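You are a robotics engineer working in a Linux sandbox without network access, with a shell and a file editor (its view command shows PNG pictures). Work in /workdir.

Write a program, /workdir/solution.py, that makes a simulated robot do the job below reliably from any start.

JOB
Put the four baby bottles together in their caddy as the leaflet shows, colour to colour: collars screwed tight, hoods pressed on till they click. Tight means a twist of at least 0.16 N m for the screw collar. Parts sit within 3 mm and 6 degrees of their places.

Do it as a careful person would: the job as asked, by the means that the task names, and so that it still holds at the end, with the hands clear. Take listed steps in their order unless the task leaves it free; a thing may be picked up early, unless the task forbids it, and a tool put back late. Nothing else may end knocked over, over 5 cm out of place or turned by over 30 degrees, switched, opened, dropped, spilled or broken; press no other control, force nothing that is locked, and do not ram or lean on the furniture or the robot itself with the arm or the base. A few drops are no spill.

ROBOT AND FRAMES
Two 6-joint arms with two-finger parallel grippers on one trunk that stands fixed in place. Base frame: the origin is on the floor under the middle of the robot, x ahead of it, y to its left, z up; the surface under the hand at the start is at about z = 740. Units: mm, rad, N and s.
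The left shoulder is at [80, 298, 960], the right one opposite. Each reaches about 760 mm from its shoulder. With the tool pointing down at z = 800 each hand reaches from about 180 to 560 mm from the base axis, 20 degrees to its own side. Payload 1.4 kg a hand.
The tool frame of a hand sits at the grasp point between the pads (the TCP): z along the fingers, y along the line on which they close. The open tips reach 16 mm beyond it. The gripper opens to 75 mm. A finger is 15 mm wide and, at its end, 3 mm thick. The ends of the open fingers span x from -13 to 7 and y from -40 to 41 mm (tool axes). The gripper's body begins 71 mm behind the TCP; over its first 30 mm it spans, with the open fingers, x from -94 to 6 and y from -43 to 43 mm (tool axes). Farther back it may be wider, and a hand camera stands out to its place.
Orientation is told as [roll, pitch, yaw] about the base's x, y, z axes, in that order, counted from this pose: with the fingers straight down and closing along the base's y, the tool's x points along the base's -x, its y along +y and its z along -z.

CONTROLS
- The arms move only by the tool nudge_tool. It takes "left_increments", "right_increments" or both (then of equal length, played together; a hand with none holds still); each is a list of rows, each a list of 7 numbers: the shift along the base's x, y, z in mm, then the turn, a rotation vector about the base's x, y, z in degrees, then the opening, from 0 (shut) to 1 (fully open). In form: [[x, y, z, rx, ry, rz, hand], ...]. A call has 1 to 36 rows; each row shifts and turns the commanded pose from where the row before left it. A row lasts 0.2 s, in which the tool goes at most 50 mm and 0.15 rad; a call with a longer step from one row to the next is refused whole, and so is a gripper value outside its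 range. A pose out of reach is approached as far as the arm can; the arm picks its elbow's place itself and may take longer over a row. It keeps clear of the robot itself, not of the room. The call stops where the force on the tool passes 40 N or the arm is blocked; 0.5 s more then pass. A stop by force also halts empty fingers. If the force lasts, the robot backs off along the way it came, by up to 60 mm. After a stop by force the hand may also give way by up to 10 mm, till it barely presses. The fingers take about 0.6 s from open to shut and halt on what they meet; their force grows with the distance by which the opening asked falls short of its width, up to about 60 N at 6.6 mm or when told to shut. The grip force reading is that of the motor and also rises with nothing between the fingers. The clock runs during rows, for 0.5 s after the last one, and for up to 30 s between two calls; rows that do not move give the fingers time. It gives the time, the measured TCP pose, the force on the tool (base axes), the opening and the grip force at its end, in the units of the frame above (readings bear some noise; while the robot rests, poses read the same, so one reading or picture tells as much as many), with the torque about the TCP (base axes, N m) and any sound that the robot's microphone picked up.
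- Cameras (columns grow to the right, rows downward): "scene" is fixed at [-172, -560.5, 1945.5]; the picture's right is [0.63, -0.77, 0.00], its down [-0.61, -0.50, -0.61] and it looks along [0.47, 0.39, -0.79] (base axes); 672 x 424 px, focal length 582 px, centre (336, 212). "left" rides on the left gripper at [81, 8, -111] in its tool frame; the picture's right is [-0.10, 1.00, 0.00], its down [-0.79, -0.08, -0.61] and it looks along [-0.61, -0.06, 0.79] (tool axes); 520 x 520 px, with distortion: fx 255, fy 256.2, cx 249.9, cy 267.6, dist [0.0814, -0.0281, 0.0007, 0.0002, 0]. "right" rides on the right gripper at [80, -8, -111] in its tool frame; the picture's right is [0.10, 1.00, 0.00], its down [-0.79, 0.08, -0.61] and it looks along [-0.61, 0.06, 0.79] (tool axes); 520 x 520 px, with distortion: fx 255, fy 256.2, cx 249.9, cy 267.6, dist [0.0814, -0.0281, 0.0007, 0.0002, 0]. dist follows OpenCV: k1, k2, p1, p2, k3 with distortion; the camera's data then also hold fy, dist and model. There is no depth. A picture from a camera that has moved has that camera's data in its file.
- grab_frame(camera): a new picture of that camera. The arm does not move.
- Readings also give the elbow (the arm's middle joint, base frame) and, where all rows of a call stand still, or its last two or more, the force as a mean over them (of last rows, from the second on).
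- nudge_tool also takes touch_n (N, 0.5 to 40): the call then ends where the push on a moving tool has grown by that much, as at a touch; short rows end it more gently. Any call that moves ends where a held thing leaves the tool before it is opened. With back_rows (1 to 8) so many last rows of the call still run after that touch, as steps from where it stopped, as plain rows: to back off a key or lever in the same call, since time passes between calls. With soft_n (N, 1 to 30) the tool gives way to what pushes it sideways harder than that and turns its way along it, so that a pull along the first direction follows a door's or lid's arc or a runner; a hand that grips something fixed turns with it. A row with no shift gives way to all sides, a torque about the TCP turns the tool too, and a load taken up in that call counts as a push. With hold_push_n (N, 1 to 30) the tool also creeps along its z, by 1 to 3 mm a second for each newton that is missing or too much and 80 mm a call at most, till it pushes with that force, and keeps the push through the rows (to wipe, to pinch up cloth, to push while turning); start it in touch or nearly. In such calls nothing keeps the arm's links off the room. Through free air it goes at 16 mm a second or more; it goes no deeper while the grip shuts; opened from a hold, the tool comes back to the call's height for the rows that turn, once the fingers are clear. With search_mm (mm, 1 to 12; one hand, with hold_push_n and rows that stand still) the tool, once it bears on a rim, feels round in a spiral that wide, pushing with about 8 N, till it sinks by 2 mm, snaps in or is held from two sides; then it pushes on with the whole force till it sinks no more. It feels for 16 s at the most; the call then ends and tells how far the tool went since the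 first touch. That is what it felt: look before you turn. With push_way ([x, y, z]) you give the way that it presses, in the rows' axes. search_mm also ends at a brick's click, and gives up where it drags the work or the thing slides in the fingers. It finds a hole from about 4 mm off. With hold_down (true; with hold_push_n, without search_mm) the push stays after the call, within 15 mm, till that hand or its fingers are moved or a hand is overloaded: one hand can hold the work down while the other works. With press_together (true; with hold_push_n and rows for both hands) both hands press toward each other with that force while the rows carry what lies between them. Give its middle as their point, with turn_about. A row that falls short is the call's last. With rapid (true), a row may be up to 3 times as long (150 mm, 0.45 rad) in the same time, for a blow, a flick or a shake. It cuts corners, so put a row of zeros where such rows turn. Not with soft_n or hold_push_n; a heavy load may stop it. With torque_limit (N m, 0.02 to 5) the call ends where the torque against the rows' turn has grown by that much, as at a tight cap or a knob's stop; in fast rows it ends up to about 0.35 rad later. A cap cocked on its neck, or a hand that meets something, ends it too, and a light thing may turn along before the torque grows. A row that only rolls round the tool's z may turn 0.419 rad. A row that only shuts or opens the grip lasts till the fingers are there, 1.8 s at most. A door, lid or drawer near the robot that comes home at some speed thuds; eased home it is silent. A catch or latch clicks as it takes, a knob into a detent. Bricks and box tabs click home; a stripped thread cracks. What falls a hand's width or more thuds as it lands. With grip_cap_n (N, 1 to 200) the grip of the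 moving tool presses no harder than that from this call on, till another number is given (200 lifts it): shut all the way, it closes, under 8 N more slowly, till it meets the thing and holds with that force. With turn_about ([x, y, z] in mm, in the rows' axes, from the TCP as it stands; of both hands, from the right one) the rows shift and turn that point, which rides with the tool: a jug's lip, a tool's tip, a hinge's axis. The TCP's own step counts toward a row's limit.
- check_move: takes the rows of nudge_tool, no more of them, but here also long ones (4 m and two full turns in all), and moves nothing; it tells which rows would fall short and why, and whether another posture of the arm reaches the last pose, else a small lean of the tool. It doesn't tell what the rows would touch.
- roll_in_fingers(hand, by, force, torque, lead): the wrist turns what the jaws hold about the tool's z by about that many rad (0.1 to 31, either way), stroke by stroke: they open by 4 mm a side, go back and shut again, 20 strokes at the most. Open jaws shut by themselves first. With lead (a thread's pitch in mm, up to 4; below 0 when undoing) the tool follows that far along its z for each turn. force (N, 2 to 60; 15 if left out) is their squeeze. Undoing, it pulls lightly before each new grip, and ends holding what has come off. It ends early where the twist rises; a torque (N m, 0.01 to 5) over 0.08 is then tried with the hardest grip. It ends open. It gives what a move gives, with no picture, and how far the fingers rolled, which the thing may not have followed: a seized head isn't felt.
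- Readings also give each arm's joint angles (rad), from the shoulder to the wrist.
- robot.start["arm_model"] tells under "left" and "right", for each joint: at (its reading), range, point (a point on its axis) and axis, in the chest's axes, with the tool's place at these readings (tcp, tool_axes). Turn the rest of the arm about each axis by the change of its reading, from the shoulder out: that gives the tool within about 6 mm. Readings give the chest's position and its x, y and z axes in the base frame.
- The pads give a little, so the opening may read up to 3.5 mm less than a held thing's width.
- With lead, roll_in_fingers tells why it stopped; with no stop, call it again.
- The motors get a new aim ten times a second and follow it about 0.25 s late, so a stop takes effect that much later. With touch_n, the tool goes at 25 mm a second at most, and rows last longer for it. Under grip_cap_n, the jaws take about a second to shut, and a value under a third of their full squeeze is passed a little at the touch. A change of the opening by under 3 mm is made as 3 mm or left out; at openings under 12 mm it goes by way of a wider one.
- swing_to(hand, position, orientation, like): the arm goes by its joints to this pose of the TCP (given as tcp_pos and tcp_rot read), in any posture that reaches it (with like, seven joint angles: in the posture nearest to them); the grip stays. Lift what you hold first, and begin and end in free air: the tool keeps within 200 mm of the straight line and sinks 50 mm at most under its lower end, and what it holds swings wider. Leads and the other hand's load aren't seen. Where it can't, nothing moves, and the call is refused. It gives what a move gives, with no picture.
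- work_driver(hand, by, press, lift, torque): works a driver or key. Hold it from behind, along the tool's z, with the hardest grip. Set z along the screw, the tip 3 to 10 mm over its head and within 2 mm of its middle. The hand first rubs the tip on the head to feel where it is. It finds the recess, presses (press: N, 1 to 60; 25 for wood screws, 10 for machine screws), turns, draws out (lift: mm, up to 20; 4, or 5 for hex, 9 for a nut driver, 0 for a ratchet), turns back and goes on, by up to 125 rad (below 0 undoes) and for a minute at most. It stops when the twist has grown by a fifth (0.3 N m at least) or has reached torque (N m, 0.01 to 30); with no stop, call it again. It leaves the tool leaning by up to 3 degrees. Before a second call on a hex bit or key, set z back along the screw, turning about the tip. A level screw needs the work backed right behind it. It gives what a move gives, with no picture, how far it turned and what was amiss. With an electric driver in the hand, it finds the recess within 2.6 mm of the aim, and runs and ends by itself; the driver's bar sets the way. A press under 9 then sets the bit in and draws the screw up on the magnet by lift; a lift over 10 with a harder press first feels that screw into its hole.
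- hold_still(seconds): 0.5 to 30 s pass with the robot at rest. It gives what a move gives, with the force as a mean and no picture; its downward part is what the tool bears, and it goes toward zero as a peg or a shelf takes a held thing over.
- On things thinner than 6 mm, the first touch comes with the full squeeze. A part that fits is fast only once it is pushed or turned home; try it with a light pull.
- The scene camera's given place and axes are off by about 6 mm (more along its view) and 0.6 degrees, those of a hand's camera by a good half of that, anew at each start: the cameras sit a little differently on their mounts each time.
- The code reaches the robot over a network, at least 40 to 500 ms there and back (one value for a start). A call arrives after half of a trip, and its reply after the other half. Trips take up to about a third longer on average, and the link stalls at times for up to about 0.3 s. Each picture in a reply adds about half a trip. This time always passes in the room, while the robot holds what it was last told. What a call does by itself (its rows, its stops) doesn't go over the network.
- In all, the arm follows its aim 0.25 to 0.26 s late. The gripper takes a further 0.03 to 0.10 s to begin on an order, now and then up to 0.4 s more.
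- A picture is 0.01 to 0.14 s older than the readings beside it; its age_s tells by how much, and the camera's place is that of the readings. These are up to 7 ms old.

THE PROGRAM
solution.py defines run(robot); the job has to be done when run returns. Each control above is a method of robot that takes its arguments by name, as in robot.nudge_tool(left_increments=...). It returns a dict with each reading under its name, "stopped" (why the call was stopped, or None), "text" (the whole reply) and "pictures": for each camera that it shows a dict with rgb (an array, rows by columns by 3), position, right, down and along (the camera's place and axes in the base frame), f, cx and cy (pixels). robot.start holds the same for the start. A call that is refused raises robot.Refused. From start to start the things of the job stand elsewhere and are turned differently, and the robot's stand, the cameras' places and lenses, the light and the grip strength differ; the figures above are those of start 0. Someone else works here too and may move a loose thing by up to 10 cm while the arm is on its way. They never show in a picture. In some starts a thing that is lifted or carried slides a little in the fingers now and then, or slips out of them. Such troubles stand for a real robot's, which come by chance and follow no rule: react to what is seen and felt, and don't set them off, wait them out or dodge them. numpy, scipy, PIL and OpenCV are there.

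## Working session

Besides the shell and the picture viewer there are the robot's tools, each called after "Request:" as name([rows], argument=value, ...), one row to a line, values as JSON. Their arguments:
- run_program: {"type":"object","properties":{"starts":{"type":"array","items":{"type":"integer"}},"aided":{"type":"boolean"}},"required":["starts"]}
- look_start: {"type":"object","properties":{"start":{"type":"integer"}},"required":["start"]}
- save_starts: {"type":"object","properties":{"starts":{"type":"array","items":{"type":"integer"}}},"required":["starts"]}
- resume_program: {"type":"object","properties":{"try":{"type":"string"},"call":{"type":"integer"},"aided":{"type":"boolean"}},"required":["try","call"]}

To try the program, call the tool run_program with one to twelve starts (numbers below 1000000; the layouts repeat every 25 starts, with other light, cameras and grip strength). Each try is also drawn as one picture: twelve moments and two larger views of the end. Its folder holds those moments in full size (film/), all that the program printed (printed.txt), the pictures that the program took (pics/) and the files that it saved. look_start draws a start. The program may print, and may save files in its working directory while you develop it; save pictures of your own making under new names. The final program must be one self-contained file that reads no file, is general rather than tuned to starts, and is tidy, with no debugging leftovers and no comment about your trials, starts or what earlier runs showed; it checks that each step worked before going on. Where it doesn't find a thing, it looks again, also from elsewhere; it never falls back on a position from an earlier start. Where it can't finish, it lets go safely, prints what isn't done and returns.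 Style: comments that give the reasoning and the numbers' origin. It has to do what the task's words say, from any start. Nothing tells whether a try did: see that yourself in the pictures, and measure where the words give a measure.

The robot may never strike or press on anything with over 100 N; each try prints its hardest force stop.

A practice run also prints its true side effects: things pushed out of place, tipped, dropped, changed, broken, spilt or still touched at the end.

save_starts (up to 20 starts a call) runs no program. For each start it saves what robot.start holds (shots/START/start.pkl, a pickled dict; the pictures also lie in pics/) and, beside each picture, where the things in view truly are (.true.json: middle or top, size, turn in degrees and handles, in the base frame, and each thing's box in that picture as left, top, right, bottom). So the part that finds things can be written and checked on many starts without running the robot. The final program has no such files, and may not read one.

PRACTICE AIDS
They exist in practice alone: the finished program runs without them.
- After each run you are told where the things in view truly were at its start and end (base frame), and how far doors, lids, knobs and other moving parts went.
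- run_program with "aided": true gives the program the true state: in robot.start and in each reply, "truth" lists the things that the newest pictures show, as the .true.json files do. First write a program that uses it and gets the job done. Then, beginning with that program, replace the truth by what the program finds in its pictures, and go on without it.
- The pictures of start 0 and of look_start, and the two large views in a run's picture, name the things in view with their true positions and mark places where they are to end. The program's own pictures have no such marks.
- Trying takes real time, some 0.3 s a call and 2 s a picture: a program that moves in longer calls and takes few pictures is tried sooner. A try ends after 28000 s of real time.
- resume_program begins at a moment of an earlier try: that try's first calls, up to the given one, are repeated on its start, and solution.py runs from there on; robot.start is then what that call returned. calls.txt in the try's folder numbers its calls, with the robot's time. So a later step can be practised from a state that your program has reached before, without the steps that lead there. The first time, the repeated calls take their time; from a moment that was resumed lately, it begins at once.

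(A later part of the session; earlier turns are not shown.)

```bash
cd /workdir && grep -n "open_outline" -A28 src/3_map.py | sed -n 1,60p; grep -n "BANDS" -A14 src/2_vision.py | sed -n 1,40p; cat tmp/t11.py
```

```text
47:        for colour, bands in BANDS.items():
48-            mask = np.any([(hue > h0) & (hue < h1) & (saturation > s0) & (saturation <= s1) & (value > v0)
49-                           for h0, h1, s0, s1, v0 in bands], 0)
50-            self.masks[colour] = cv2.morphologyEx(mask.astype(np.uint8), cv2.MORPH_OPEN, np.ones((3, 3), np.uint8))
51-            self.soft[colour] = cv2.GaussianBlur(self.masks[colour].astype(np.float32), (0, 0), .8)
52-        self.pale = ((saturation < .22) & (value > .2)).astype(np.uint8)
53-        self.wood = self.soft["wood"] = ((hue > 12) & (hue < 34) & (saturation > .25) & (value > .1)).astype(np.uint8)
54-        self.focal = np.array([picture["f"], picture["fy"]], float)
55-        self.centre = np.array([picture["cx"], picture["cy"]], float)
56-        self.dist = np.array(picture["dist"], float)
57-        self.hidden = self.blank()
58-        self.squeeze = np.zeros(3)                  # the line along which a soft part is squeezed
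59-        self.in_rack = None                         # the camera's pose in the drying rack's axes, if that is known
60-
61-    def blank(self):
from rp import *
import pickle,os,collections
from multiprocessing import Pool
R=pickle.load(open('tmp/scenes.pkl','rb'))
src=__import__('inspect').getsource(M.open_outline)
old=M.open_outline
exec(src.replace('def open_outline','def oo2').replace('other.colour == solid.colour','other.colour == solid.colour or {other.colour, solid.colour} == {"tan", "yellow"}'),vars(M))
T0=[(32.5,42,.33,.62,.3)];Y0=[(41,60,.56,1,.15)];T1=BANDS['tan'];Y1=BANDS['yellow']
V={'old':(T0,Y0,0),'cur':(T1,Y1,0),'cur+alike':(T1,Y1,1),'Y2':(T1,[(45,60,.45,1,.12),(42,60,.56,1,.1),(38,60,.64,1,.1)],0),'Y2+alike':(T1,[(45,60,.45,1,.12),(42,60,.56,1,.1),(38,60,.64,1,.1)],1)}
def one(x):
    r,n,pf,mount,w,inr,bs=x;out=[];todo=[]
    for i,(k,c,l,po,ax,sp,se) in enumerate(bs):
        if k=='collar' and norm(po)<400 and po[2]>60:
            for k2,c2,l2,po2,ax2,_,_ in bs:
                if k2=='bottle' and c2==c and len(l2)>2 and norm(po2+95*ax2-po)<4: todo.append((i,po2+95*ax2,ax2))
    if not todo: return []
    p=json.load(open(pf[:-3]+'json'));p['rgb']=cv2.imread(pf)[:,:,::-1]
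    S=[solids_of(l,po,ax,sp) for k,c,l,po,ax,sp,se in bs];S=[s if min(x.middle[2] for x in s)>30 else [] for s in S]
    for name,(t,y,al) in V.items():
        M.BANDS['tan'],M.BANDS['yellow']=t,y;M.open_outline=M.oo2 if al else old
        v=View(p);v.hide_fingers(mount,w)
        for i,po,ax in todo:
            k,c,l,_,_,sp,se=bs[i];b=Body(k,c,po,ax)
            if b.exposed(v,np.eye(4))<.6 or c!='yellow' and name!='old':continue
            s=sight(v,l,po,ax,[x for j,y in enumerate(S) if j!=i for x in y],spread(3,3,.08),6,sp)
            out.append((name,c,r,n,s and (s.support,s.count,np.degrees(norm(swing(s.axis,ax))))))
    return out
with Pool(2) as p: O=[x for o in p.map(one,R,20) for x in o]
for c in COLOURS:
    for name in V:
        o=[x[4] for x in O if x[0]==name and x[1]==c];g=np.array([x for x in o if x])
        if o:print(c,name,len(o),'%.3f sup %.3f n %.0f'%(len(g)/len(o),g[:,0].mean(),g[:,1].mean()),'tilt',np.percentile(g[:,2],[50,90,97,100]))
```

```bash
cd /workdir && cat src/2_vision.py
```

```text
# --------------------------------------------------------------------------- pictures

# The hand cameras as the task gives them: place, and the picture's right and viewing way.
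MOUNT = {side: pose(np.c_[right, cross(way, right), way], (80.5, 7.7 * sign, -110.5))
         for side, sign in SIDE.items()
         for right, way in [(unit(np.array([-.098 * sign, .9952, 0])), unit(np.array([-.609, -.06 * sign, .791])))]}
ROWS = 348                                          # under this row the gripper fills the picture
# A finger's outline as its camera sees it: x, depth behind the gripping face, z (tool axes).
FINGER = np.array([(-41, 0, -36.2), (-7.1, 0, 14.8), (6.5, 0, 14.8), (6.5, 2.7, 14.8), (9.4, 5.8, -15.7),
                   (9.4, 21.2, -52.5), (9.4, 23, -67)])


def finger_outline(sign, width):
    return FINGER * (1, sign, 1) + (0, sign * width / 2, 0)


def sample(image, pixels):
    pixels = pixels.astype(np.float32)
    return cv2.remap(image, pixels[..., 0], pixels[..., 1], cv2.INTER_LINEAR, borderMode=cv2.BORDER_REPLICATE)


def grow(mask, pixels):
    return cv2.dilate(mask, cv2.getStructuringElement(cv2.MORPH_ELLIPSE, (2 * pixels + 1,) * 2))


def fill(canvas, pixels, value=1):
    """Paint the convex hull of these picture points, to a sixteenth of a pixel."""
    hull = cv2.convexHull(np.rint(np.clip(pixels, -2000, 2000) * 16).astype(np.int32))
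    cv2.fillConvexPoly(canvas, hull, value, shift=4)


class View:
    """A hand camera's picture with its lens and colour masks.  Points are in the camera's axes."""

    def __init__(self, picture):
        image = picture["rgb"].astype(np.float32)
        grey = image[425:515, 170:340].reshape(-1, 3).mean(0)       # the gripper's housing
        self.image = np.ascontiguousarray(image[:ROWS] * (grey.mean() / grey), np.float32)
        # Where a warm colour has filled the red channel, red is made up: 1.2 times green in both tan and yellow.
        red, green, blue = cv2.split(self.image)
        burnt = (cv2.GaussianBlur(image[:ROWS, :, 0], (0, 0), .7) > 243) & (blue < .85 * green)
        self.image[burnt, 0] = np.maximum(red, 1.2 * green)[burnt]
        hsv = cv2.cvtColor(cv2.GaussianBlur(self.image, (0, 0), .7) / 255, cv2.COLOR_RGB2HSV)
        hue, saturation, value = cv2.split(hsv)
        self.masks, self.soft = {}, {}
        for colour, bands in BANDS.items():
            mask = np.any([(hue > h0) & (hue < h1) & (saturation > s0) & (saturation <= s1) & (value > v0)
                           for h0, h1, s0, s1, v0 in bands], 0)
            self.masks[colour] = cv2.morphologyEx(mask.astype(np.uint8), cv2.MORPH_OPEN, np.ones((3, 3), np.uint8))
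            self.soft[colour] = cv2.GaussianBlur(self.masks[colour].astype(np.float32), (0, 0), .8)
        self.pale = ((saturation < .22) & (value > .2)).astype(np.uint8)
        self.wood = self.soft["wood"] = ((hue > 12) & (hue < 34) & (saturation > .25) & (value > .1)).astype(np.uint8)
        self.focal = np.array([picture["f"], picture["fy"]], float)
        self.centre = np.array([picture["cx"], picture["cy"]], float)
        self.dist = np.array(picture["dist"], float)
        self.hidden = self.blank()
        self.squeeze = np.zeros(3)                  # the line along which a soft part is squeezed
        self.in_rack = None                         # the camera's pose in the drying rack's axes, if that is known

    def blank(self):
        return np.zeros(self.image.shape[:2], np.uint8)

    def project(self, points):
        flat = points[..., :2] / np.maximum(points[..., 2:], 1.0)
        x, y = flat[..., 0], flat[..., 1]
        r2 = np.minimum(x * x + y * y, 2.6)         # the lens formula folds back beyond the corners
        k1, k2, p1, p2 = self.dist[:4]
        gain = 1 + k1 * r2 + k2 * r2 * r2
        return np.stack([x * gain + 2 * p1 * x * y + p2 * (r2 + 2 * x * x),
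                         y * gain + 2 * p2 * x * y + p1 * (r2 + 2 * y * y)], -1) * self.focal + self.centre

    def squeezed(self, mount, share):
        """This view for a soft part that the fingers have squeezed to a share of its width."""
        view, warp = copy.copy(self), inverse(mount) @ np.diag([1, share, 1, 1]) @ mount
        view.project, view.squeeze = lambda points: self.project(apply(warp, points)), mount[1, :3]
        return view

    def without(self, solids):
        """This view with all that these solids cover counted as hidden."""
        view, covered = copy.copy(self), self.blank()
        for solid in solids:
            solid.paint(self, covered)
        view.hidden = self.hidden | grow(covered, 3)
        return view

    def rays(self, pixels):
        pixels = np.asarray(pixels, float)
        rays = np.concatenate([(pixels - self.centre) / self.focal, np.ones(pixels.shape[:-1] + (1,))], -1)
        for _ in range(4):
            rays[..., :2] += (pixels - self.project(rays)) / self.focal
        return rays

    def hide_fingers(self, mount, width):
        self.hidden = self.blank()
        for sign in (-1, 1):
            corners = finger_outline(sign, width)
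            pixels = self.project(apply(inverse(mount), np.vstack([corners, corners[0] + (0, 0, -40)])))
            fill(self.hidden, pixels[[0, 1, 2, 3, 4]])
            fill(self.hidden, pixels[[0, 4, 5, 6, 7]])
        self.hidden = grow(self.hidden, 3)

    def shows(self, pixels):
        """Which picture points lie inside the picture and beside the fingers."""
        x, y = pixels[..., 0], pixels[..., 1]
        rows, columns = self.hidden.shape
        inside = (x > 3) & (y > 3) & (x < columns - 4) & (y < rows - 4)
        return inside & (self.hidden[(y * inside + .5).astype(int), (x * inside + .5).astype(int)] == 0)

    def coloured(self, colour, pixels, otherwise):
        """How surely these picture points have a colour (0 to 1), where the picture shows them."""
        shown = self.shows(pixels)
        x, y = np.moveaxis(np.rint(pixels * shown[..., None]).astype(int), -1, 0)
        return np.where(shown, self.soft[colour][y, x], otherwise)

    def behind_rack(self, points):
        """Which points are hidden by the rack's top plate or by one of its two end walls."""
        hidden = np.zeros(len(points), bool)
        if self.in_rack is not None:
            eye, rays = self.in_rack[:3, 3], points @ self.in_rack[:3, :3].T
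            for axis, level in (2, RACK[2] - 2), (0, RACK[0] - 2), (0, 2 - RACK[0]):
                share = (level - eye[axis]) / (rays[:, axis] + 1e-9)
                hidden |= (share > 0) & (share < 1) & (abs(eye + share[:, None] * rays) < RACK + 2).all(1)
        return hidden

    def on_rack(self):
        """The pixels that show the rack."""
        hull = self.blank()
        if self.in_rack is not None:
            points = apply(inverse(self.in_rack), np.vstack([rim_of(RACK), rim_of(RACK * (1, 1, 0))]))
            if points[:, 2].max() > 20:
                fill(hull, self.project(points[points[:, 2] > 20]))
        return grow(hull, 3) & self.pale


def find_mount(side, views, width):
    """Where the camera truly sits on its hand, from the fingers' edges.

    The fingers stand still in the pictures while the room moves, so the mean picture shows
    them sharp and dark against an even ground.
    """
    view = views[0]
    red = cv2.GaussianBlur(np.mean([v.image[..., 0] for v in views], 0), (0, 0), .8)
    points, ways, signs = [], [], []
    for sign in (-1, 1):
        corners = finger_outline(sign, width)
        for a, b, count in zip(corners, corners[1:], (14, 5, 3, 8, 10)):
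            points.append(a + np.linspace(.15, .85, count)[:, None] * (b - a))
            ways.append(np.tile(unit(b - a), (count, 1)))
            signs += [sign] * count
    points, ways, signs = np.vstack(points), np.vstack(ways), np.array(signs)[:, None]

    def mount(x):
        return pose(turn(x[3:]) @ MOUNT[side][:3, :3], MOUNT[side][:3, 3] + x[:3])

    def seen(x, points=points):
        return view.project(apply(inverse(mount(x)), points))

    spread = np.array([3, 3, 3, .006, .006, .006])   # the task's figures for a hand camera
    x = np.zeros(6)
    for reach in (16, 10, 5, 3, 2):
        pixels = seen(x)
        outward = unit(seen(x, points + ways) - pixels)[:, ::-1] * (1, -1) * signs
        steps = np.arange(-reach, reach + .1, .25)
        rise = np.maximum(np.diff(sample(red, pixels[:, None] + steps[:, None] * outward[:, None]), axis=1), 0) ** 4
        middles = steps[:-1] + .125
        rise *= abs(middles - middles[rise.argmax(1), None]) < 1.6
        edge = pixels + outward * (rise @ middles / (rise.sum(1) + 1e-9))[:, None]
        x = least_squares(lambda x: np.r_[((seen(x) - edge) * outward).sum(1) / (.12 * reach + .2), x / spread],
                          x, loss="soft_l1", x_scale=spread).x
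    return mount(x)


# --------------------------------------------------------------------------- outlines

WHOLE = (-np.inf, np.inf)


class Solid:
    """One part at a pose in the camera's axes."""

    def __init__(self, kind, colour, position, axis, span=WHOLE):
        self.kind, self.colour, self.profile = kind, colour, PROFILES[kind]
        self.span = span                            # the heights between which the part is plain to see
        self.pose = along(position, axis)
        self.eye = -position @ self.pose[:3, :3]    # the camera in the part's own axes
        self.rims = (RIMS if self.eye[2] > 0 else RIMS_FROM_BELOW).get(kind, [])
        bottom, top = self.profile[[0, -1], 1]
        self.middle = position + axis * (bottom + top) / 2
        self.size = np.hypot(RADIUS[kind], (top - bottom) / 2)

    def meets(self, rays, until=np.inf):
        """Which rays from the camera enter the solid before `until` times their length."""
        return self.meets_own(rays @ self.pose[:3, :3], until)

    def meets_own(self, rays, until=np.inf):
        # Along a ray, (distance from the axis)^2 - (a cone's radius)^2 is a parabola in t.
        lower, upper = self.profile[:-1], self.profile[1:]
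        rising = upper[:, 1] - lower[:, 1] > 1e-6
        (r0, z0), (r1, z1), eye = lower[rising].T, upper[rising].T, self.eye
        vz = np.where(abs(rays[:, 2:]) < 1e-6, 1e-6, rays[:, 2:])
        t0, t1 = (z0 - eye[2]) / vz, (z1 - eye[2]) / vz
        first, last = np.maximum(np.minimum(t0, t1), 0), np.minimum(np.maximum(t0, t1), until)
        slope = (r1 - r0) / (z1 - z0)
        radius, growth = r0 + slope * (eye[2] - z0), slope * vz
        a = (rays[:, :2] ** 2).sum(1)[:, None] - growth ** 2
        b = (rays[:, :2] @ eye[:2])[:, None] - radius * growth
        c = eye[:2] @ eye[:2] - radius ** 2
        vertex = np.clip(-b / np.where(abs(a) < 1e-9, 1e-9, a), first, last)
        least = np.minimum.reduce([(a * t + 2 * b) * t + c for t in (first, last, vertex)])
        return ((least < 0) & (first <= last)).any(1)

    def outline(self, step):
        """Points, about `step` apart, where the part's colour ends, and the outward normals there."""
        eye, profile = self.eye, self.profile
        off_axis, towards = np.hypot(eye[0], eye[1]), np.arctan2(eye[1], eye[0])

        def ring(radius, height, angles, tangent=None):
            c, s = np.cos(angles), np.sin(angles)
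            points = np.stack([radius * c, radius * s, height + 0 * c], 1)
            way = np.stack([-s, c, 0 * c] if tangent is None else [tangent[0] * c, tangent[0] * s, tangent[1] + 0 * c], 1)
            normals = unit(cross(way, points - eye))
            return points, normals * np.sign(normals[:, 0] * c + normals[:, 1] * s)[:, None]

        def circle(radius, height):
            count = max(8, int(2 * np.pi * radius / step))
            return ring(radius, height, towards + (np.arange(count) + .5) * 2 * np.pi / count)

        pieces = [circle(*corner) for corner in profile[1:-2 if self.kind == "bottle" else -1]]
        for (radius, height), (dr, dz) in zip(profile[1:-2], np.diff(profile[1:-1], axis=0)):
            grazing = (radius * dz + (eye[2] - height) * dr) / (off_axis * dz + 1e-9)
            if abs(grazing) < 1:                    # the two lines along which the view grazes a cone
                count = max(1, int(np.hypot(dr, dz) / step))
                share = np.tile((np.arange(count) + .5) / count, 2)
                angles = towards + np.repeat([-1, 1], count) * np.arccos(grazing)
                pieces.append(ring(radius + share * dr, height + share * dz, angles, (dr, dz)))
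        points, normals = (np.vstack(piece) for piece in zip(*pieces))
        keep = ~self.meets_own(points + .12 * normals - eye)
        pieces = [(points[keep], normals[keep])]
        for radius, height in self.rims:
            points, normals = circle(radius, height)
            keep = np.full(len(points), not -10 < eye[2] < height + 10)
            if self.kind == "bottle":               # the far half of the sleeve's top is behind the clear part
                keep = points[:, :2] @ eye[:2] > 1.15 * radius ** 2
                normals = -normals * np.sign(normals[:, 2:])
            for other_radius, other_height in self.rims:
                if other_height != height:          # of a hole, only what is seen through both rims
                    through = eye + (points - eye) * (other_height - eye[2]) / (height - eye[2])
                    keep &= norm(through[:, :2]) < other_radius
            pieces.append((points[keep], -normals[keep]))
        points, normals = (np.vstack(piece) for piece in zip(*pieces))
        keep = (points[:, 2] > self.span[0]) & (points[:, 2] < self.span[1])
        return apply(self.pose, points[keep]), normals[keep] @ self.pose[:3, :3].T

    def circles(self, view, circles):
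        radius, height = np.array(circles).T[..., None]
        angles = np.linspace(0, 2 * np.pi, 28, endpoint=False)
        points = np.stack([radius * np.cos(angles), radius * np.sin(angles), height + 0 * angles], -1)
        return view.project(apply(self.pose, points))

    def paint(self, view, canvas, value=1):
        rings = self.circles(view, self.profile[1:-1])
        for a, b, (_, top) in zip(rings, rings[1:], self.profile[2:]):
            if top > self.span[0]:
                fill(canvas, np.vstack([a, b]), value)

    def template(self, view):
        """The pixels that show the part's colour when nothing else is in the way."""
        canvas = view.blank()
        self.paint(view, canvas)
        if self.kind == "bottle":
            if self.eye[2] > 0:
                Solid("clear", None, self.pose[:3, 3], self.pose[:3, 2]).paint(view, canvas, 0)
        elif self.rims and not 0 < self.eye[2] < HEIGHT[self.kind]:
            upper, lower = view.blank(), view.blank()
            for hole, ring in zip((upper, lower), self.circles(view, self.rims)):
                fill(hole, ring)
            canvas &= 1 - (upper & lower)
        return canvas & (1 - view.hidden)


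def solids_of(layers, position, axis, span=WHOLE):
    """The solids of a part or a stack, given as layers of (kind, colour, height)."""
    layers = layers + [("clear", None, height) for kind, _, height in layers if kind == "bottle"]
    return [Solid(kind, colour, position + height * axis, axis, span) for kind, colour, height in layers]


def open_outline(view, solid, others):
    """The outline of a solid without what is hidden or stands before its own colour."""
    distance = norm(solid.middle)
    points, normals = solid.outline(max(1.5, 2.5 * distance / view.focal[0]))
    keep = view.shows(view.project(points)) & (points[:, 2] > 20) & ~view.behind_rack(points)
    points, normals = points[keep], normals[keep]
    inner, outer = (points + sign * 1.5 * distance / view.focal[0] * normals for sign in (-1, 1))
    hidden, alike, veiled = np.zeros((3, len(points)), bool)
    for other in others:
        apart = norm(unit(other.middle) - unit(solid.middle))
        if other is solid or not len(points) or apart > solid.size / distance + other.size / norm(other.middle):
            continue
        if other.kind == "clear" and solid.kind == "bottle" and norm(other.pose[:3, 3] - solid.pose[:3, 3]) < 1:
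            veiled = other.meets(outer)             # the milky wall pales what lies behind the sleeve's top
            hidden |= other.meets(inner, 1 - 12 / distance)
            continue
        # 3 mm short of the point, so that a part does not hide what it touches.
        hidden |= other.meets(inner, 1 - 3 / distance) | other.meets(outer, 1 - 3 / distance)
        if other.colour == solid.colour:
            alike |= other.meets(outer)
    keep = ~hidden & (veiled | ~alike)
    return points[keep], normals[keep]


def find_edges(view, colour, points, normals, reach):
    """How far (pixels) outside each outline point the colour ends; nan where it does not."""
    pixels = view.project(points)
    ways = view.project(points + .2 * normals) - pixels
    scale, ways = norm(ways) / .2, unit(ways)
    steps = np.arange(-reach, reach + .1, .5)
    inside = sample(view.soft[colour], pixels[:, None] + steps[:, None] * ways[:, None]) >= .5
    leaves = inside[:, :-1] & ~inside[:, 1:]
    offset = steps[np.where(leaves, abs(steps[:-1] + .25), np.inf).argmin(1)] + .25
    # The mask's border depends on the band; the steepest change of colour does not.
    near = np.arange(-2.5, 2.6, .5)
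    for _ in range(2):
        line = sample(view.image, pixels[:, None] + (offset[:, None] + near)[..., None] * ways[:, None])
        contrast = line[:, -1] - line[:, 0]
        slope = np.maximum((np.diff(line, axis=1) * contrast[:, None]).sum(2), 0) ** 2
        offset = offset + np.clip(slope @ (near[:-1] + .25) / (slope.sum(1) + 1e-9), -1.5, 1.5)
    found = leaves.any(1) & (norm(contrast) > 14) & view.shows(pixels + offset[:, None] * ways)
    return np.where(found, offset, np.nan), scale


class Sighting:
    """A fitted outline: the pose in the camera's axes and what it tells, as rows @ change = values.

    The change is a shift and a turn of the part; rows and values have unit noise.
    """

    def __init__(self, position, axis, rows, values, support, count):
        self.position, self.axis, self.rows, self.values = position, axis, rows, values
        self.support, self.count = support, count

    def blur(self, shift, tilt):
        """Allow for a shape that is known only to so many mm and rad."""
        own = np.linalg.cholesky(np.eye(5) + self.rows * np.repeat([shift, tilt], 3) ** 2 @ self.rows.T)
        self.rows, self.values = np.linalg.solve(own, self.rows), np.linalg.solve(own, self.values)

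    def misfit(self, position, axis):
        return self.values - self.rows @ np.r_[position - self.position, swing(self.axis, axis)]


def sight(view, layers, position, axis, others, covariance, reach, span=WHOLE):
    """Fit a part's outline to the picture from a guess with this covariance; None if it is not there."""
    start, stiffness = (position, axis), inverse(covariance)
    reaches = [r for r in (12, 9, 6, 4, 3) if r <= reach] + [2.5, 2]
    for step, reach in enumerate(reaches):
        if step % 2 == 0:                           # between these steps the points ride with the part
            solids = solids_of(layers, position, axis, span)
            # A cup's wall mirrors the white base, so it is used only while there is nothing better.
            outlines = [(s.colour, *open_outline(view, s, others + solids)) for s in solids
                        if s.colour and (s.kind != "cup" or len(layers) == 1)]
            outlines = [outline for outline in outlines if len(outline[1])]
            if sum(len(points) for _, points, _ in outlines) < 14:
                return None
        offsets, scale = np.hstack([find_edges(view, *outline, reach) for outline in outlines])
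        found = np.isfinite(offsets)
        if found.sum() < 12:
            return None
        points, normals = (np.vstack(column)[found] for column in list(zip(*outlines))[1:])
        offsets, scale = offsets[found], scale[found]
        # Two more unknowns would else pass for nearness: blur widens the whole outline, and how far
        # a soft part is squeezed is known only to 3 per cent.
        squeeze = (normals @ view.squeeze) * ((points - position) @ view.squeeze)
        rows = np.c_[np.c_[normals, cross(points - position, normals), squeeze] * scale[:, None], np.ones(len(scale))]
        prior = np.diag(np.r_[np.zeros(6), 1 / .03, 1 / np.hypot(.2, .1 * np.median(scale))] ** 2)
        prior[:6, :6] = stiffness
        drift = np.r_[position - start[0], swing(start[1], axis), 0, 0]
        change = np.zeros(8)
        for _ in range(3):
            # Neighbouring points err alike: an outline counts as 30 points of 0.4 px at the most.
            weights = min(1, 30 / len(rows)) / .4 ** 2 / (1 + ((offsets - rows @ change) / (reach / 3.5)) ** 2)
            information, pull = rows.T @ (rows * weights[:, None]), rows.T @ (weights * offsets)
            change = np.linalg.solve(information + prior, pull - prior @ drift)
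        fitted, rotation = (position, axis), turn(change[3:6])
        outlines = [(c, (p - position) @ rotation.T + position + change[:3], n @ rotation.T) for c, p, n in outlines]
        position, axis = position + change[:3], rotation @ axis
    good = abs(offsets - rows @ change) < 1.1
    ways = normals[good]
    if good.sum() < max(12, .5 * len(found)) or np.linalg.eigvalsh(ways.T @ ways)[1] < 1.5:
        return None
    share = information[:6, 6:] @ inverse((information + prior)[6:, 6:])
    strengths, directions = np.linalg.eigh(information[:6, :6] - share @ information[6:, :6])
    strengths, directions = np.sqrt(np.maximum(strengths[1:], 1e-9)), directions[:, 1:].T  # the spin is not seen
    return Sighting(*fitted, directions * strengths[:, None], directions @ (pull[:6] - share @ pull[6:]) / strengths,
                    good.sum() / len(found), good.sum())
```

```bash
cd /workdir && cat src/1_base.py | sed -n 1,217p; cat tmp/t5.py
```

```text
"""Put four baby bottles together in their caddy, in the leaflet's order.

The leaflet's steps are: bottles into the cups of their colour, then vents, teats,
collars (screwed tight) and hoods (pressed till they click).

The arms' readings are off by millimetres and degrees, so everything is found with the
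hand cameras.  Every part is a solid of revolution whose outline is fitted in each
picture, and one Kalman filter learns from these fits both where the parts are and how
the readings err.  A planner picks the arm and the grip for each part and sets a part
down on the way where no single grip serves both ends.

Units: mm, rad, N, N m.  A pose is a 4 x 4 matrix.
"""
import copy
from collections import namedtuple
from functools import cached_property
from itertools import combinations

import cv2
import numpy as np
from scipy import ndimage
from scipy.optimize import least_squares, linear_sum_assignment
from scipy.spatial.transform import Rotation

# --------------------------------------------------------------------------- the things

TABLE = 740.0
UP = np.array([0.0, 0.0, 1.0])
CORNERS = np.array([(-1, -1, 0), (1, -1, 0), (1, 1, 0), (-1, 1, 0)])
COLOURS = ("teal", "pink", "yellow", "purple")      # in the order of the caddy's cups

# Hue (degrees) from, to; saturation from, to; least value.  The bands hold after a white balance
# on the grey gripper.  The wooden top lies at hue 20 to 31, just under the teats, and strays
# farther in the dark.  Yellow gets paler in the light, and warmer and fuller in the shade.
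BANDS = {"teal": [(160, 194, .35, 1, .10)], "pink": [(325, 357, .22, .7, .2)], "purple": [(250, 295, .25, 1, .12)],
         "blue": [(200, 226, .33, 1, .15)], "yellow": [(43, 60, .42, 1, .12), (38, 60, .58, 1, .1)],
         "tan": [(32.5, 43, .3, .64, .3), (33.5, 46, .28, .6, .12)]}

# Outlines as (radius, height over the face that the part sits on), measured in calibrated pictures.
# "bottle" is the coloured sleeve and "clear" the see-through rest, which only hides things.
PROFILES = {kind: np.array([(0, points[0][1]), *points, (0, points[-1][1])], float) for kind, points in {
    "cup": [(32, 6.8), (32.1, 31.7)],
    "bottle": [(24.4, 0), (27.1, 2.8), (27.3, 54)],
    "clear": [(26.3, 54), (26.3, 77), (21.5, 85), (21.5, 100)],
    "vent": [(2.5, -76.1), (4.6, -72.5), (4.8, -7.6), (15, -5.8), (17.6, -.1), (20.3, 0), (20.5, 2.2),
             (12.8, 2.2), (11.2, 11.4)],
    "teat": [(20.1, .5), (20.6, 1.5), (16, 3), (16.9, 10.1), (14.8, 17.2), (10.6, 21.6), (6.6, 26),
             (5.9, 30.1), (6.4, 34.5), (4.7, 38.3), (1.9, 39.5)],
    "collar": [(27.4, 0), (27.3, 9.5), (24.6, 12), (24, 17.3)],
    "hood": [(27.4, 0), (27.5, 10.2), (26.2, 22), (24, 35.7), (18.8, 47.4)]}.items()}
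# Circles inside an outline where the colour ends: the two rims of a hole, the sleeve's top.
RIMS = {"cup": [(29.3, 29.9), (28.8, 6.9)], "collar": [(17.2, 17.8), (17.2, 16.5)], "bottle": [(26.3, 53.8)]}
RIMS_FROM_BELOW = {"collar": [(23.0, 0.0), (17.2, 16.5)], "bottle": RIMS["bottle"]}
RADIUS = {kind: profile[:, 0].max() for kind, profile in PROFILES.items()}
HEIGHT = {kind: profile[-1, 1] for kind, profile in PROFILES.items()}
HEIGHT["bottle"] = HEIGHT["clear"]

# How a part can lie about: its axis' angle from the vertical (degrees), and the height of
# that face's middle over the table.  A vent lies on its flange and tip, or hangs in the rack.
RESTS = {"cup": [(0, 0)], "bottle": [(0, 0)], "vent": [(78, 20), (0, 85.5)], "teat": [(0, 0)],
         "collar": [(0, 0)], "hood": [(0, 0)]}
# The angle at which a part lies on its side, and one from which it still falls back upright:
# four fifths of where its weight comes over its rim.
TIPPED = {"bottle": (90, 18), "teat": (114, 48), "collar": (90, 58), "hood": (99, 33)}
# For each kind: the height of its seat over the cup's foot (a bottle) or the bottle's (the rest);
# the rise from which it goes straight down; the rise just short of the first touch; and the rise
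# at which it is let go.  A squeezed teat is too narrow for the vent's knob, and slides home once free.
Seat = namedtuple("Seat", "height rise near release")
SEATS = {"bottle": Seat(8.0, 37, 29, -.5), "vent": Seat(100.0, 91, 11, -.5), "teat": Seat(101.5, 24, 11.5, 11.5),
         "collar": Seat(95.0, 57, 12, -.5), "hood": Seat(102.0, 50, 9, -.5)}
KINDS = {"blue": ("vent",), "tan": ("teat",), **{c: ("cup", "bottle", "collar", "hood") for c in COLOURS}}
# Half length, half width and height, measured in pictures: the caddy's base, the rack's frame and its foot.
PLATE, RACK, RACK_FOOT = np.array([(168, 40, 8), (116, 23, 80), (116, 33, 5)])
SPACING = 82.0                                      # of the cups
WORK_AREA = np.array([(190.0, -680.0), (900.0, 680.0)])     # as far as any hand can get


# --------------------------------------------------------------------------- geometry

def unit(v):
    return v / np.maximum(np.linalg.norm(v, axis=-1, keepdims=True), 1e-12)


def norm(v):
    return np.linalg.norm(v, axis=-1)


def cross(a, b):
    """np.cross without its overhead, which would rule the time of the outline fits."""
    return a[..., [1, 2, 0]] * b[..., [2, 0, 1]] - a[..., [2, 0, 1]] * b[..., [1, 2, 0]]


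def turn(vector):
    return Rotation.from_rotvec(vector).as_matrix()


def turn_of(matrix):
    return Rotation.from_matrix(matrix).as_rotvec()


def about(axis, angle):
    """Rotation matrices about x, y or z (axis 0, 1, 2) for one angle or an array of them."""
    i, j = (axis + 1) % 3, (axis + 2) % 3
    matrix = np.zeros(np.shape(angle) + (3, 3))
    matrix[..., axis, axis] = 1
    matrix[..., i, i] = matrix[..., j, j] = np.cos(angle)
    matrix[..., j, i] = np.sin(angle)
    matrix[..., i, j] = -np.sin(angle)
    return matrix


def swing(a, b):
    """The least rotation vector that takes direction a to direction b."""
    normal = cross(a, b)
    return unit(normal) * np.arctan2(norm(normal), a @ b)


def pose(rotation, position):
    result = np.zeros(np.broadcast_shapes(np.shape(rotation)[:-2], np.shape(position)[:-1]) + (4, 4))
    result[..., :3, :3], result[..., :3, 3], result[..., 3, 3] = rotation, position, 1
    return result


def shifted(poses, shift):
    return pose(poses[..., :3, :3], poses[..., :3, 3] + shift)


def along(position, axis):
    """A pose at this position whose z is the axis."""
    x = unit(cross(np.array([0.0, 1, 0] if abs(axis[1]) < .9 else [1.0, 0, 0]), axis))
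    return pose(np.c_[x, cross(axis, x), axis], position)


def apply(poses, points):
    return points @ np.swapaxes(poses[..., :3, :3], -1, -2) + poses[..., None, :3, 3]


def rim_of(box):
    """Points along the edges of a box's top."""
    return np.vstack([np.linspace(a, b, 12) for a, b in zip(CORNERS, np.roll(CORNERS, 1, 0))]) * box + box * UP


def levelled(motion, point):
    """The motion along the table that takes this point, and turns it, as `motion` does seen from above."""
    rotation = about(2, turn_of(motion[:3, :3])[2])
    return pose(rotation, (apply(motion, point[None])[0] - rotation @ point) * (1, 1, 0))


inverse = np.linalg.inv

# --------------------------------------------------------------------------- kinematics

# Lengths and ranges are those of robot.start["arm_model"]; its third joint is fixed.
SIDE = {"left": 1, "right": -1}
SHOULDER = {side: np.array([60.0, 300.0 * sign, 960.0]) for side, sign in SIDE.items()}
UPPER_ARM, FOREARM, STRAIGHT = 264.0, np.hypot(245, 60), np.arctan2(60, 245)
WRIST = np.array([44.0, 0.0, 166.3])                # from the wrist's centre to the TCP, tool axes
LOW = np.array([-2.583, -1.536, STRAIGHT, -1.536, .035, -2.059])
HIGH = np.array([3.019, 2.059, 3.054, 1.536, 3.107, 2.059])
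DOWN = np.diag([-1.0, 1.0, -1.0])                   # the tool with its fingers straight down


def chain(side, q):
    """The tool's pose for joint angles q (one set or many), with each joint's axis and a point on it."""
    sign, q = SIDE[side], np.moveaxis(q, -1, 0)
    rotation = about(2, -sign * q[0])
    place = SHOULDER[side] + 0 * rotation[..., 2]
    axes, points = [-sign * rotation[..., 2]], [place]
    for link, angle in (((20, 0, 0), q[1]), ((0, 0, 264), q[2] - np.pi / 2), ((245, 0, 60), q[3] - np.pi / 2)):
        place = place + rotation @ link
        axes.append(rotation[..., 1])
        points.append(place)
        rotation = rotation @ about(1, angle)
    place = place + rotation @ (0, 0, -74)
    rotation = rotation @ about(0, sign * (q[4] - np.pi / 2))
    axes += [sign * rotation[..., 0], sign * rotation[..., 2]]
    rotation = rotation @ about(2, sign * q[5]) @ DOWN
    return pose(rotation, place + rotation @ WRIST), np.stack(axes, -2), np.stack(points + [place, place], -2)


def fold(out, up):
    """Shoulder and elbow angles that put the forearm's end so far out and up; nan where too far."""
    span = np.hypot(out, up)
    with np.errstate(invalid="ignore"):
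        return (np.arctan2(out, up) - np.arccos((UPPER_ARM ** 2 + span ** 2 - FOREARM ** 2) / (2 * UPPER_ARM * span)),
                np.pi + STRAIGHT - np.arccos((UPPER_ARM ** 2 + FOREARM ** 2 - span ** 2) / (2 * UPPER_ARM * FOREARM)))


def solve_chain(side, poses):
    """Joint angles for one tool pose or many (elbow up); nan where the arm is too short."""
    sign = SIDE[side]
    wrist = poses[..., :3, 3] - poses[..., :3, :3] @ WRIST - SHOULDER[side]
    heading = np.arctan2(wrist[..., 1], wrist[..., 0])
    m = about(2, -heading) @ poses[..., :3, :3] @ DOWN
    pitch = np.arctan2(m[..., 0, 2], m[..., 2, 2])
    q1, q2 = fold(norm(wrist[..., :2]) - 20 + 74 * np.sin(pitch), wrist[..., 2] + 74 * np.cos(pitch))
    return np.stack([-sign * heading, q1, q2, pitch - q1 - q2 + np.pi,
                     np.pi / 2 - sign * np.arcsin(np.clip(m[..., 1, 2], -1, 1)),
                     sign * np.arctan2(m[..., 1, 0], m[..., 1, 1])], -1)


def levers(side, q, point=None):
    """The Jacobian: how a point riding on the tool (mm) and the tool (rad) move with each joint."""
    tool, axes, points = chain(side, q)
    point = tool[..., None, :3, 3] if point is None else point
    return np.swapaxes(np.concatenate([cross(axes, point - points), axes], -1), -1, -2)


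def raised(q, height):
    """The posture with the hand so much higher, drawn in or leant out where the arm has to."""
    fore = q[1] + q[2] - STRAIGHT
    out = UPPER_ARM * np.sin(q[1]) + FOREARM * np.sin(fore)
    up = UPPER_ARM * np.cos(q[1]) + FOREARM * np.cos(fore)
    longest = max(np.hypot(out, up), UPPER_ARM + FOREARM - 12)
    q1, q2 = fold(min(out, np.sqrt(longest ** 2 - (up + height) ** 2)), up + height)
    return np.array([q[0], q1, q2, min(q[1] + q[2] + q[3] - q1 - q2, max(q[3], HIGH[3] - .05)), q[4], q[5]])

from rp import *
import pickle,os,collections
from multiprocessing import Pool
R=pickle.load(open('tmp/scenes.pkl','rb'))[::3]
V={'old':({'tan':[(32.5,42,.33,.62,.3)],'yellow':[(41,60,.56,1,.15)]},0),
   'A':({'tan':[(32.5,42,.33,.62,.14)],'yellow':[(41,60,.56,1,.12),(36,60,.62,1,.12)]},1),
   'B':({'tan':[(32.5,43,.3,.62,.14)],'yellow':[(43,60,.48,1,.12),(36,60,.6,1,.12)]},1),
   'C':({'tan':[(33.5,43,.3,.64,.1)],'yellow':[(43,60,.4,1,.12),(38,60,.58,1,.08)]},1)}
def one(x):
    r,n,pf,mount,w,inr,bs=x;out=[]
    p=json.load(open(pf[:-3]+'json'));p['rgb']=cv2.imread(pf)[:,:,::-1];v=View(p);v.hide_fingers(mount,w);v.in_rack=inr
    S=[solids_of(l,po,ax,sp) for k,c,l,po,ax,sp,se in bs];S=[s if min(x.middle[2] for x in s)>30 else [] for s in S]
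    todo=[]
    for i,(k,c,l,po,ax,sp,se) in enumerate(bs):
        if c in('tan','yellow') and se>=3 and S[i] and norm(po)<450:
            b=Body(k,c,po,ax);b.layers=l
            if b.exposed(v,np.eye(4))>.6: todo.append(i)
    if not todo: return []
    im0=v.image.copy()
    for name,(bands,de) in V.items():
        im=im0.copy()
        if de:
            R_,G_,B_=cv2.split(im);ww=(cv2.GaussianBlur(np.ascontiguousarray(p['rgb'][:ROWS,:,0]),(0,0),.7)>243)&(B_<.85*G_);im[...,0]=np.where(ww,np.maximum(R_,1.2*G_),R_)
        v.image=im;H,S_,Va=cv2.split(cv2.cvtColor(cv2.GaussianBlur(im,(0,0),.7)/255,cv2.COLOR_RGB2HSV))
        for c,bb in bands.items():
            m=np.any([(H>a)&(H<b)&(S_>s0)&(S_<=s1)&(Va>v0) for a,b,s0,s1,v0 in bb],0)
            v.masks[c]=cv2.morphologyEx(m.astype(np.uint8),cv2.MORPH_OPEN,np.ones((3,3),np.uint8));v.soft[c]=cv2.GaussianBlur(v.masks[c].astype(np.float32),(0,0),.8)
        for i in todo:
            k,c,l,po,ax,sp,se=bs[i];s=sight(v,l,po,ax,[x for j,y in enumerate(S) if j!=i for x in y],spread(4,4,.03),6,sp)
            out.append((name,c+' '+k+('+' if len(l)>1 else ''),r,n,i,s and (s.support,s.count,s.position-po)))
    return out
with Pool(2) as p: O=[x for o in p.map(one,R,20) for x in o]
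pickle.dump(O,open('tmp/o5.pkl','wb'))
for k in sorted({o[1] for o in O}):
    print(k,end=': ')
    for name in V:
        o=[x[5] for x in O if x[0]==name and x[1]==k];g=[x for x in o if x]
        print(name,len(o),'%.3f sup %.3f lat %.2f'%(len(g)/len(o),np.mean([x[0] for x in g]),np.median([norm(x[2]) for x in g])),end=' | ')
    print()
```

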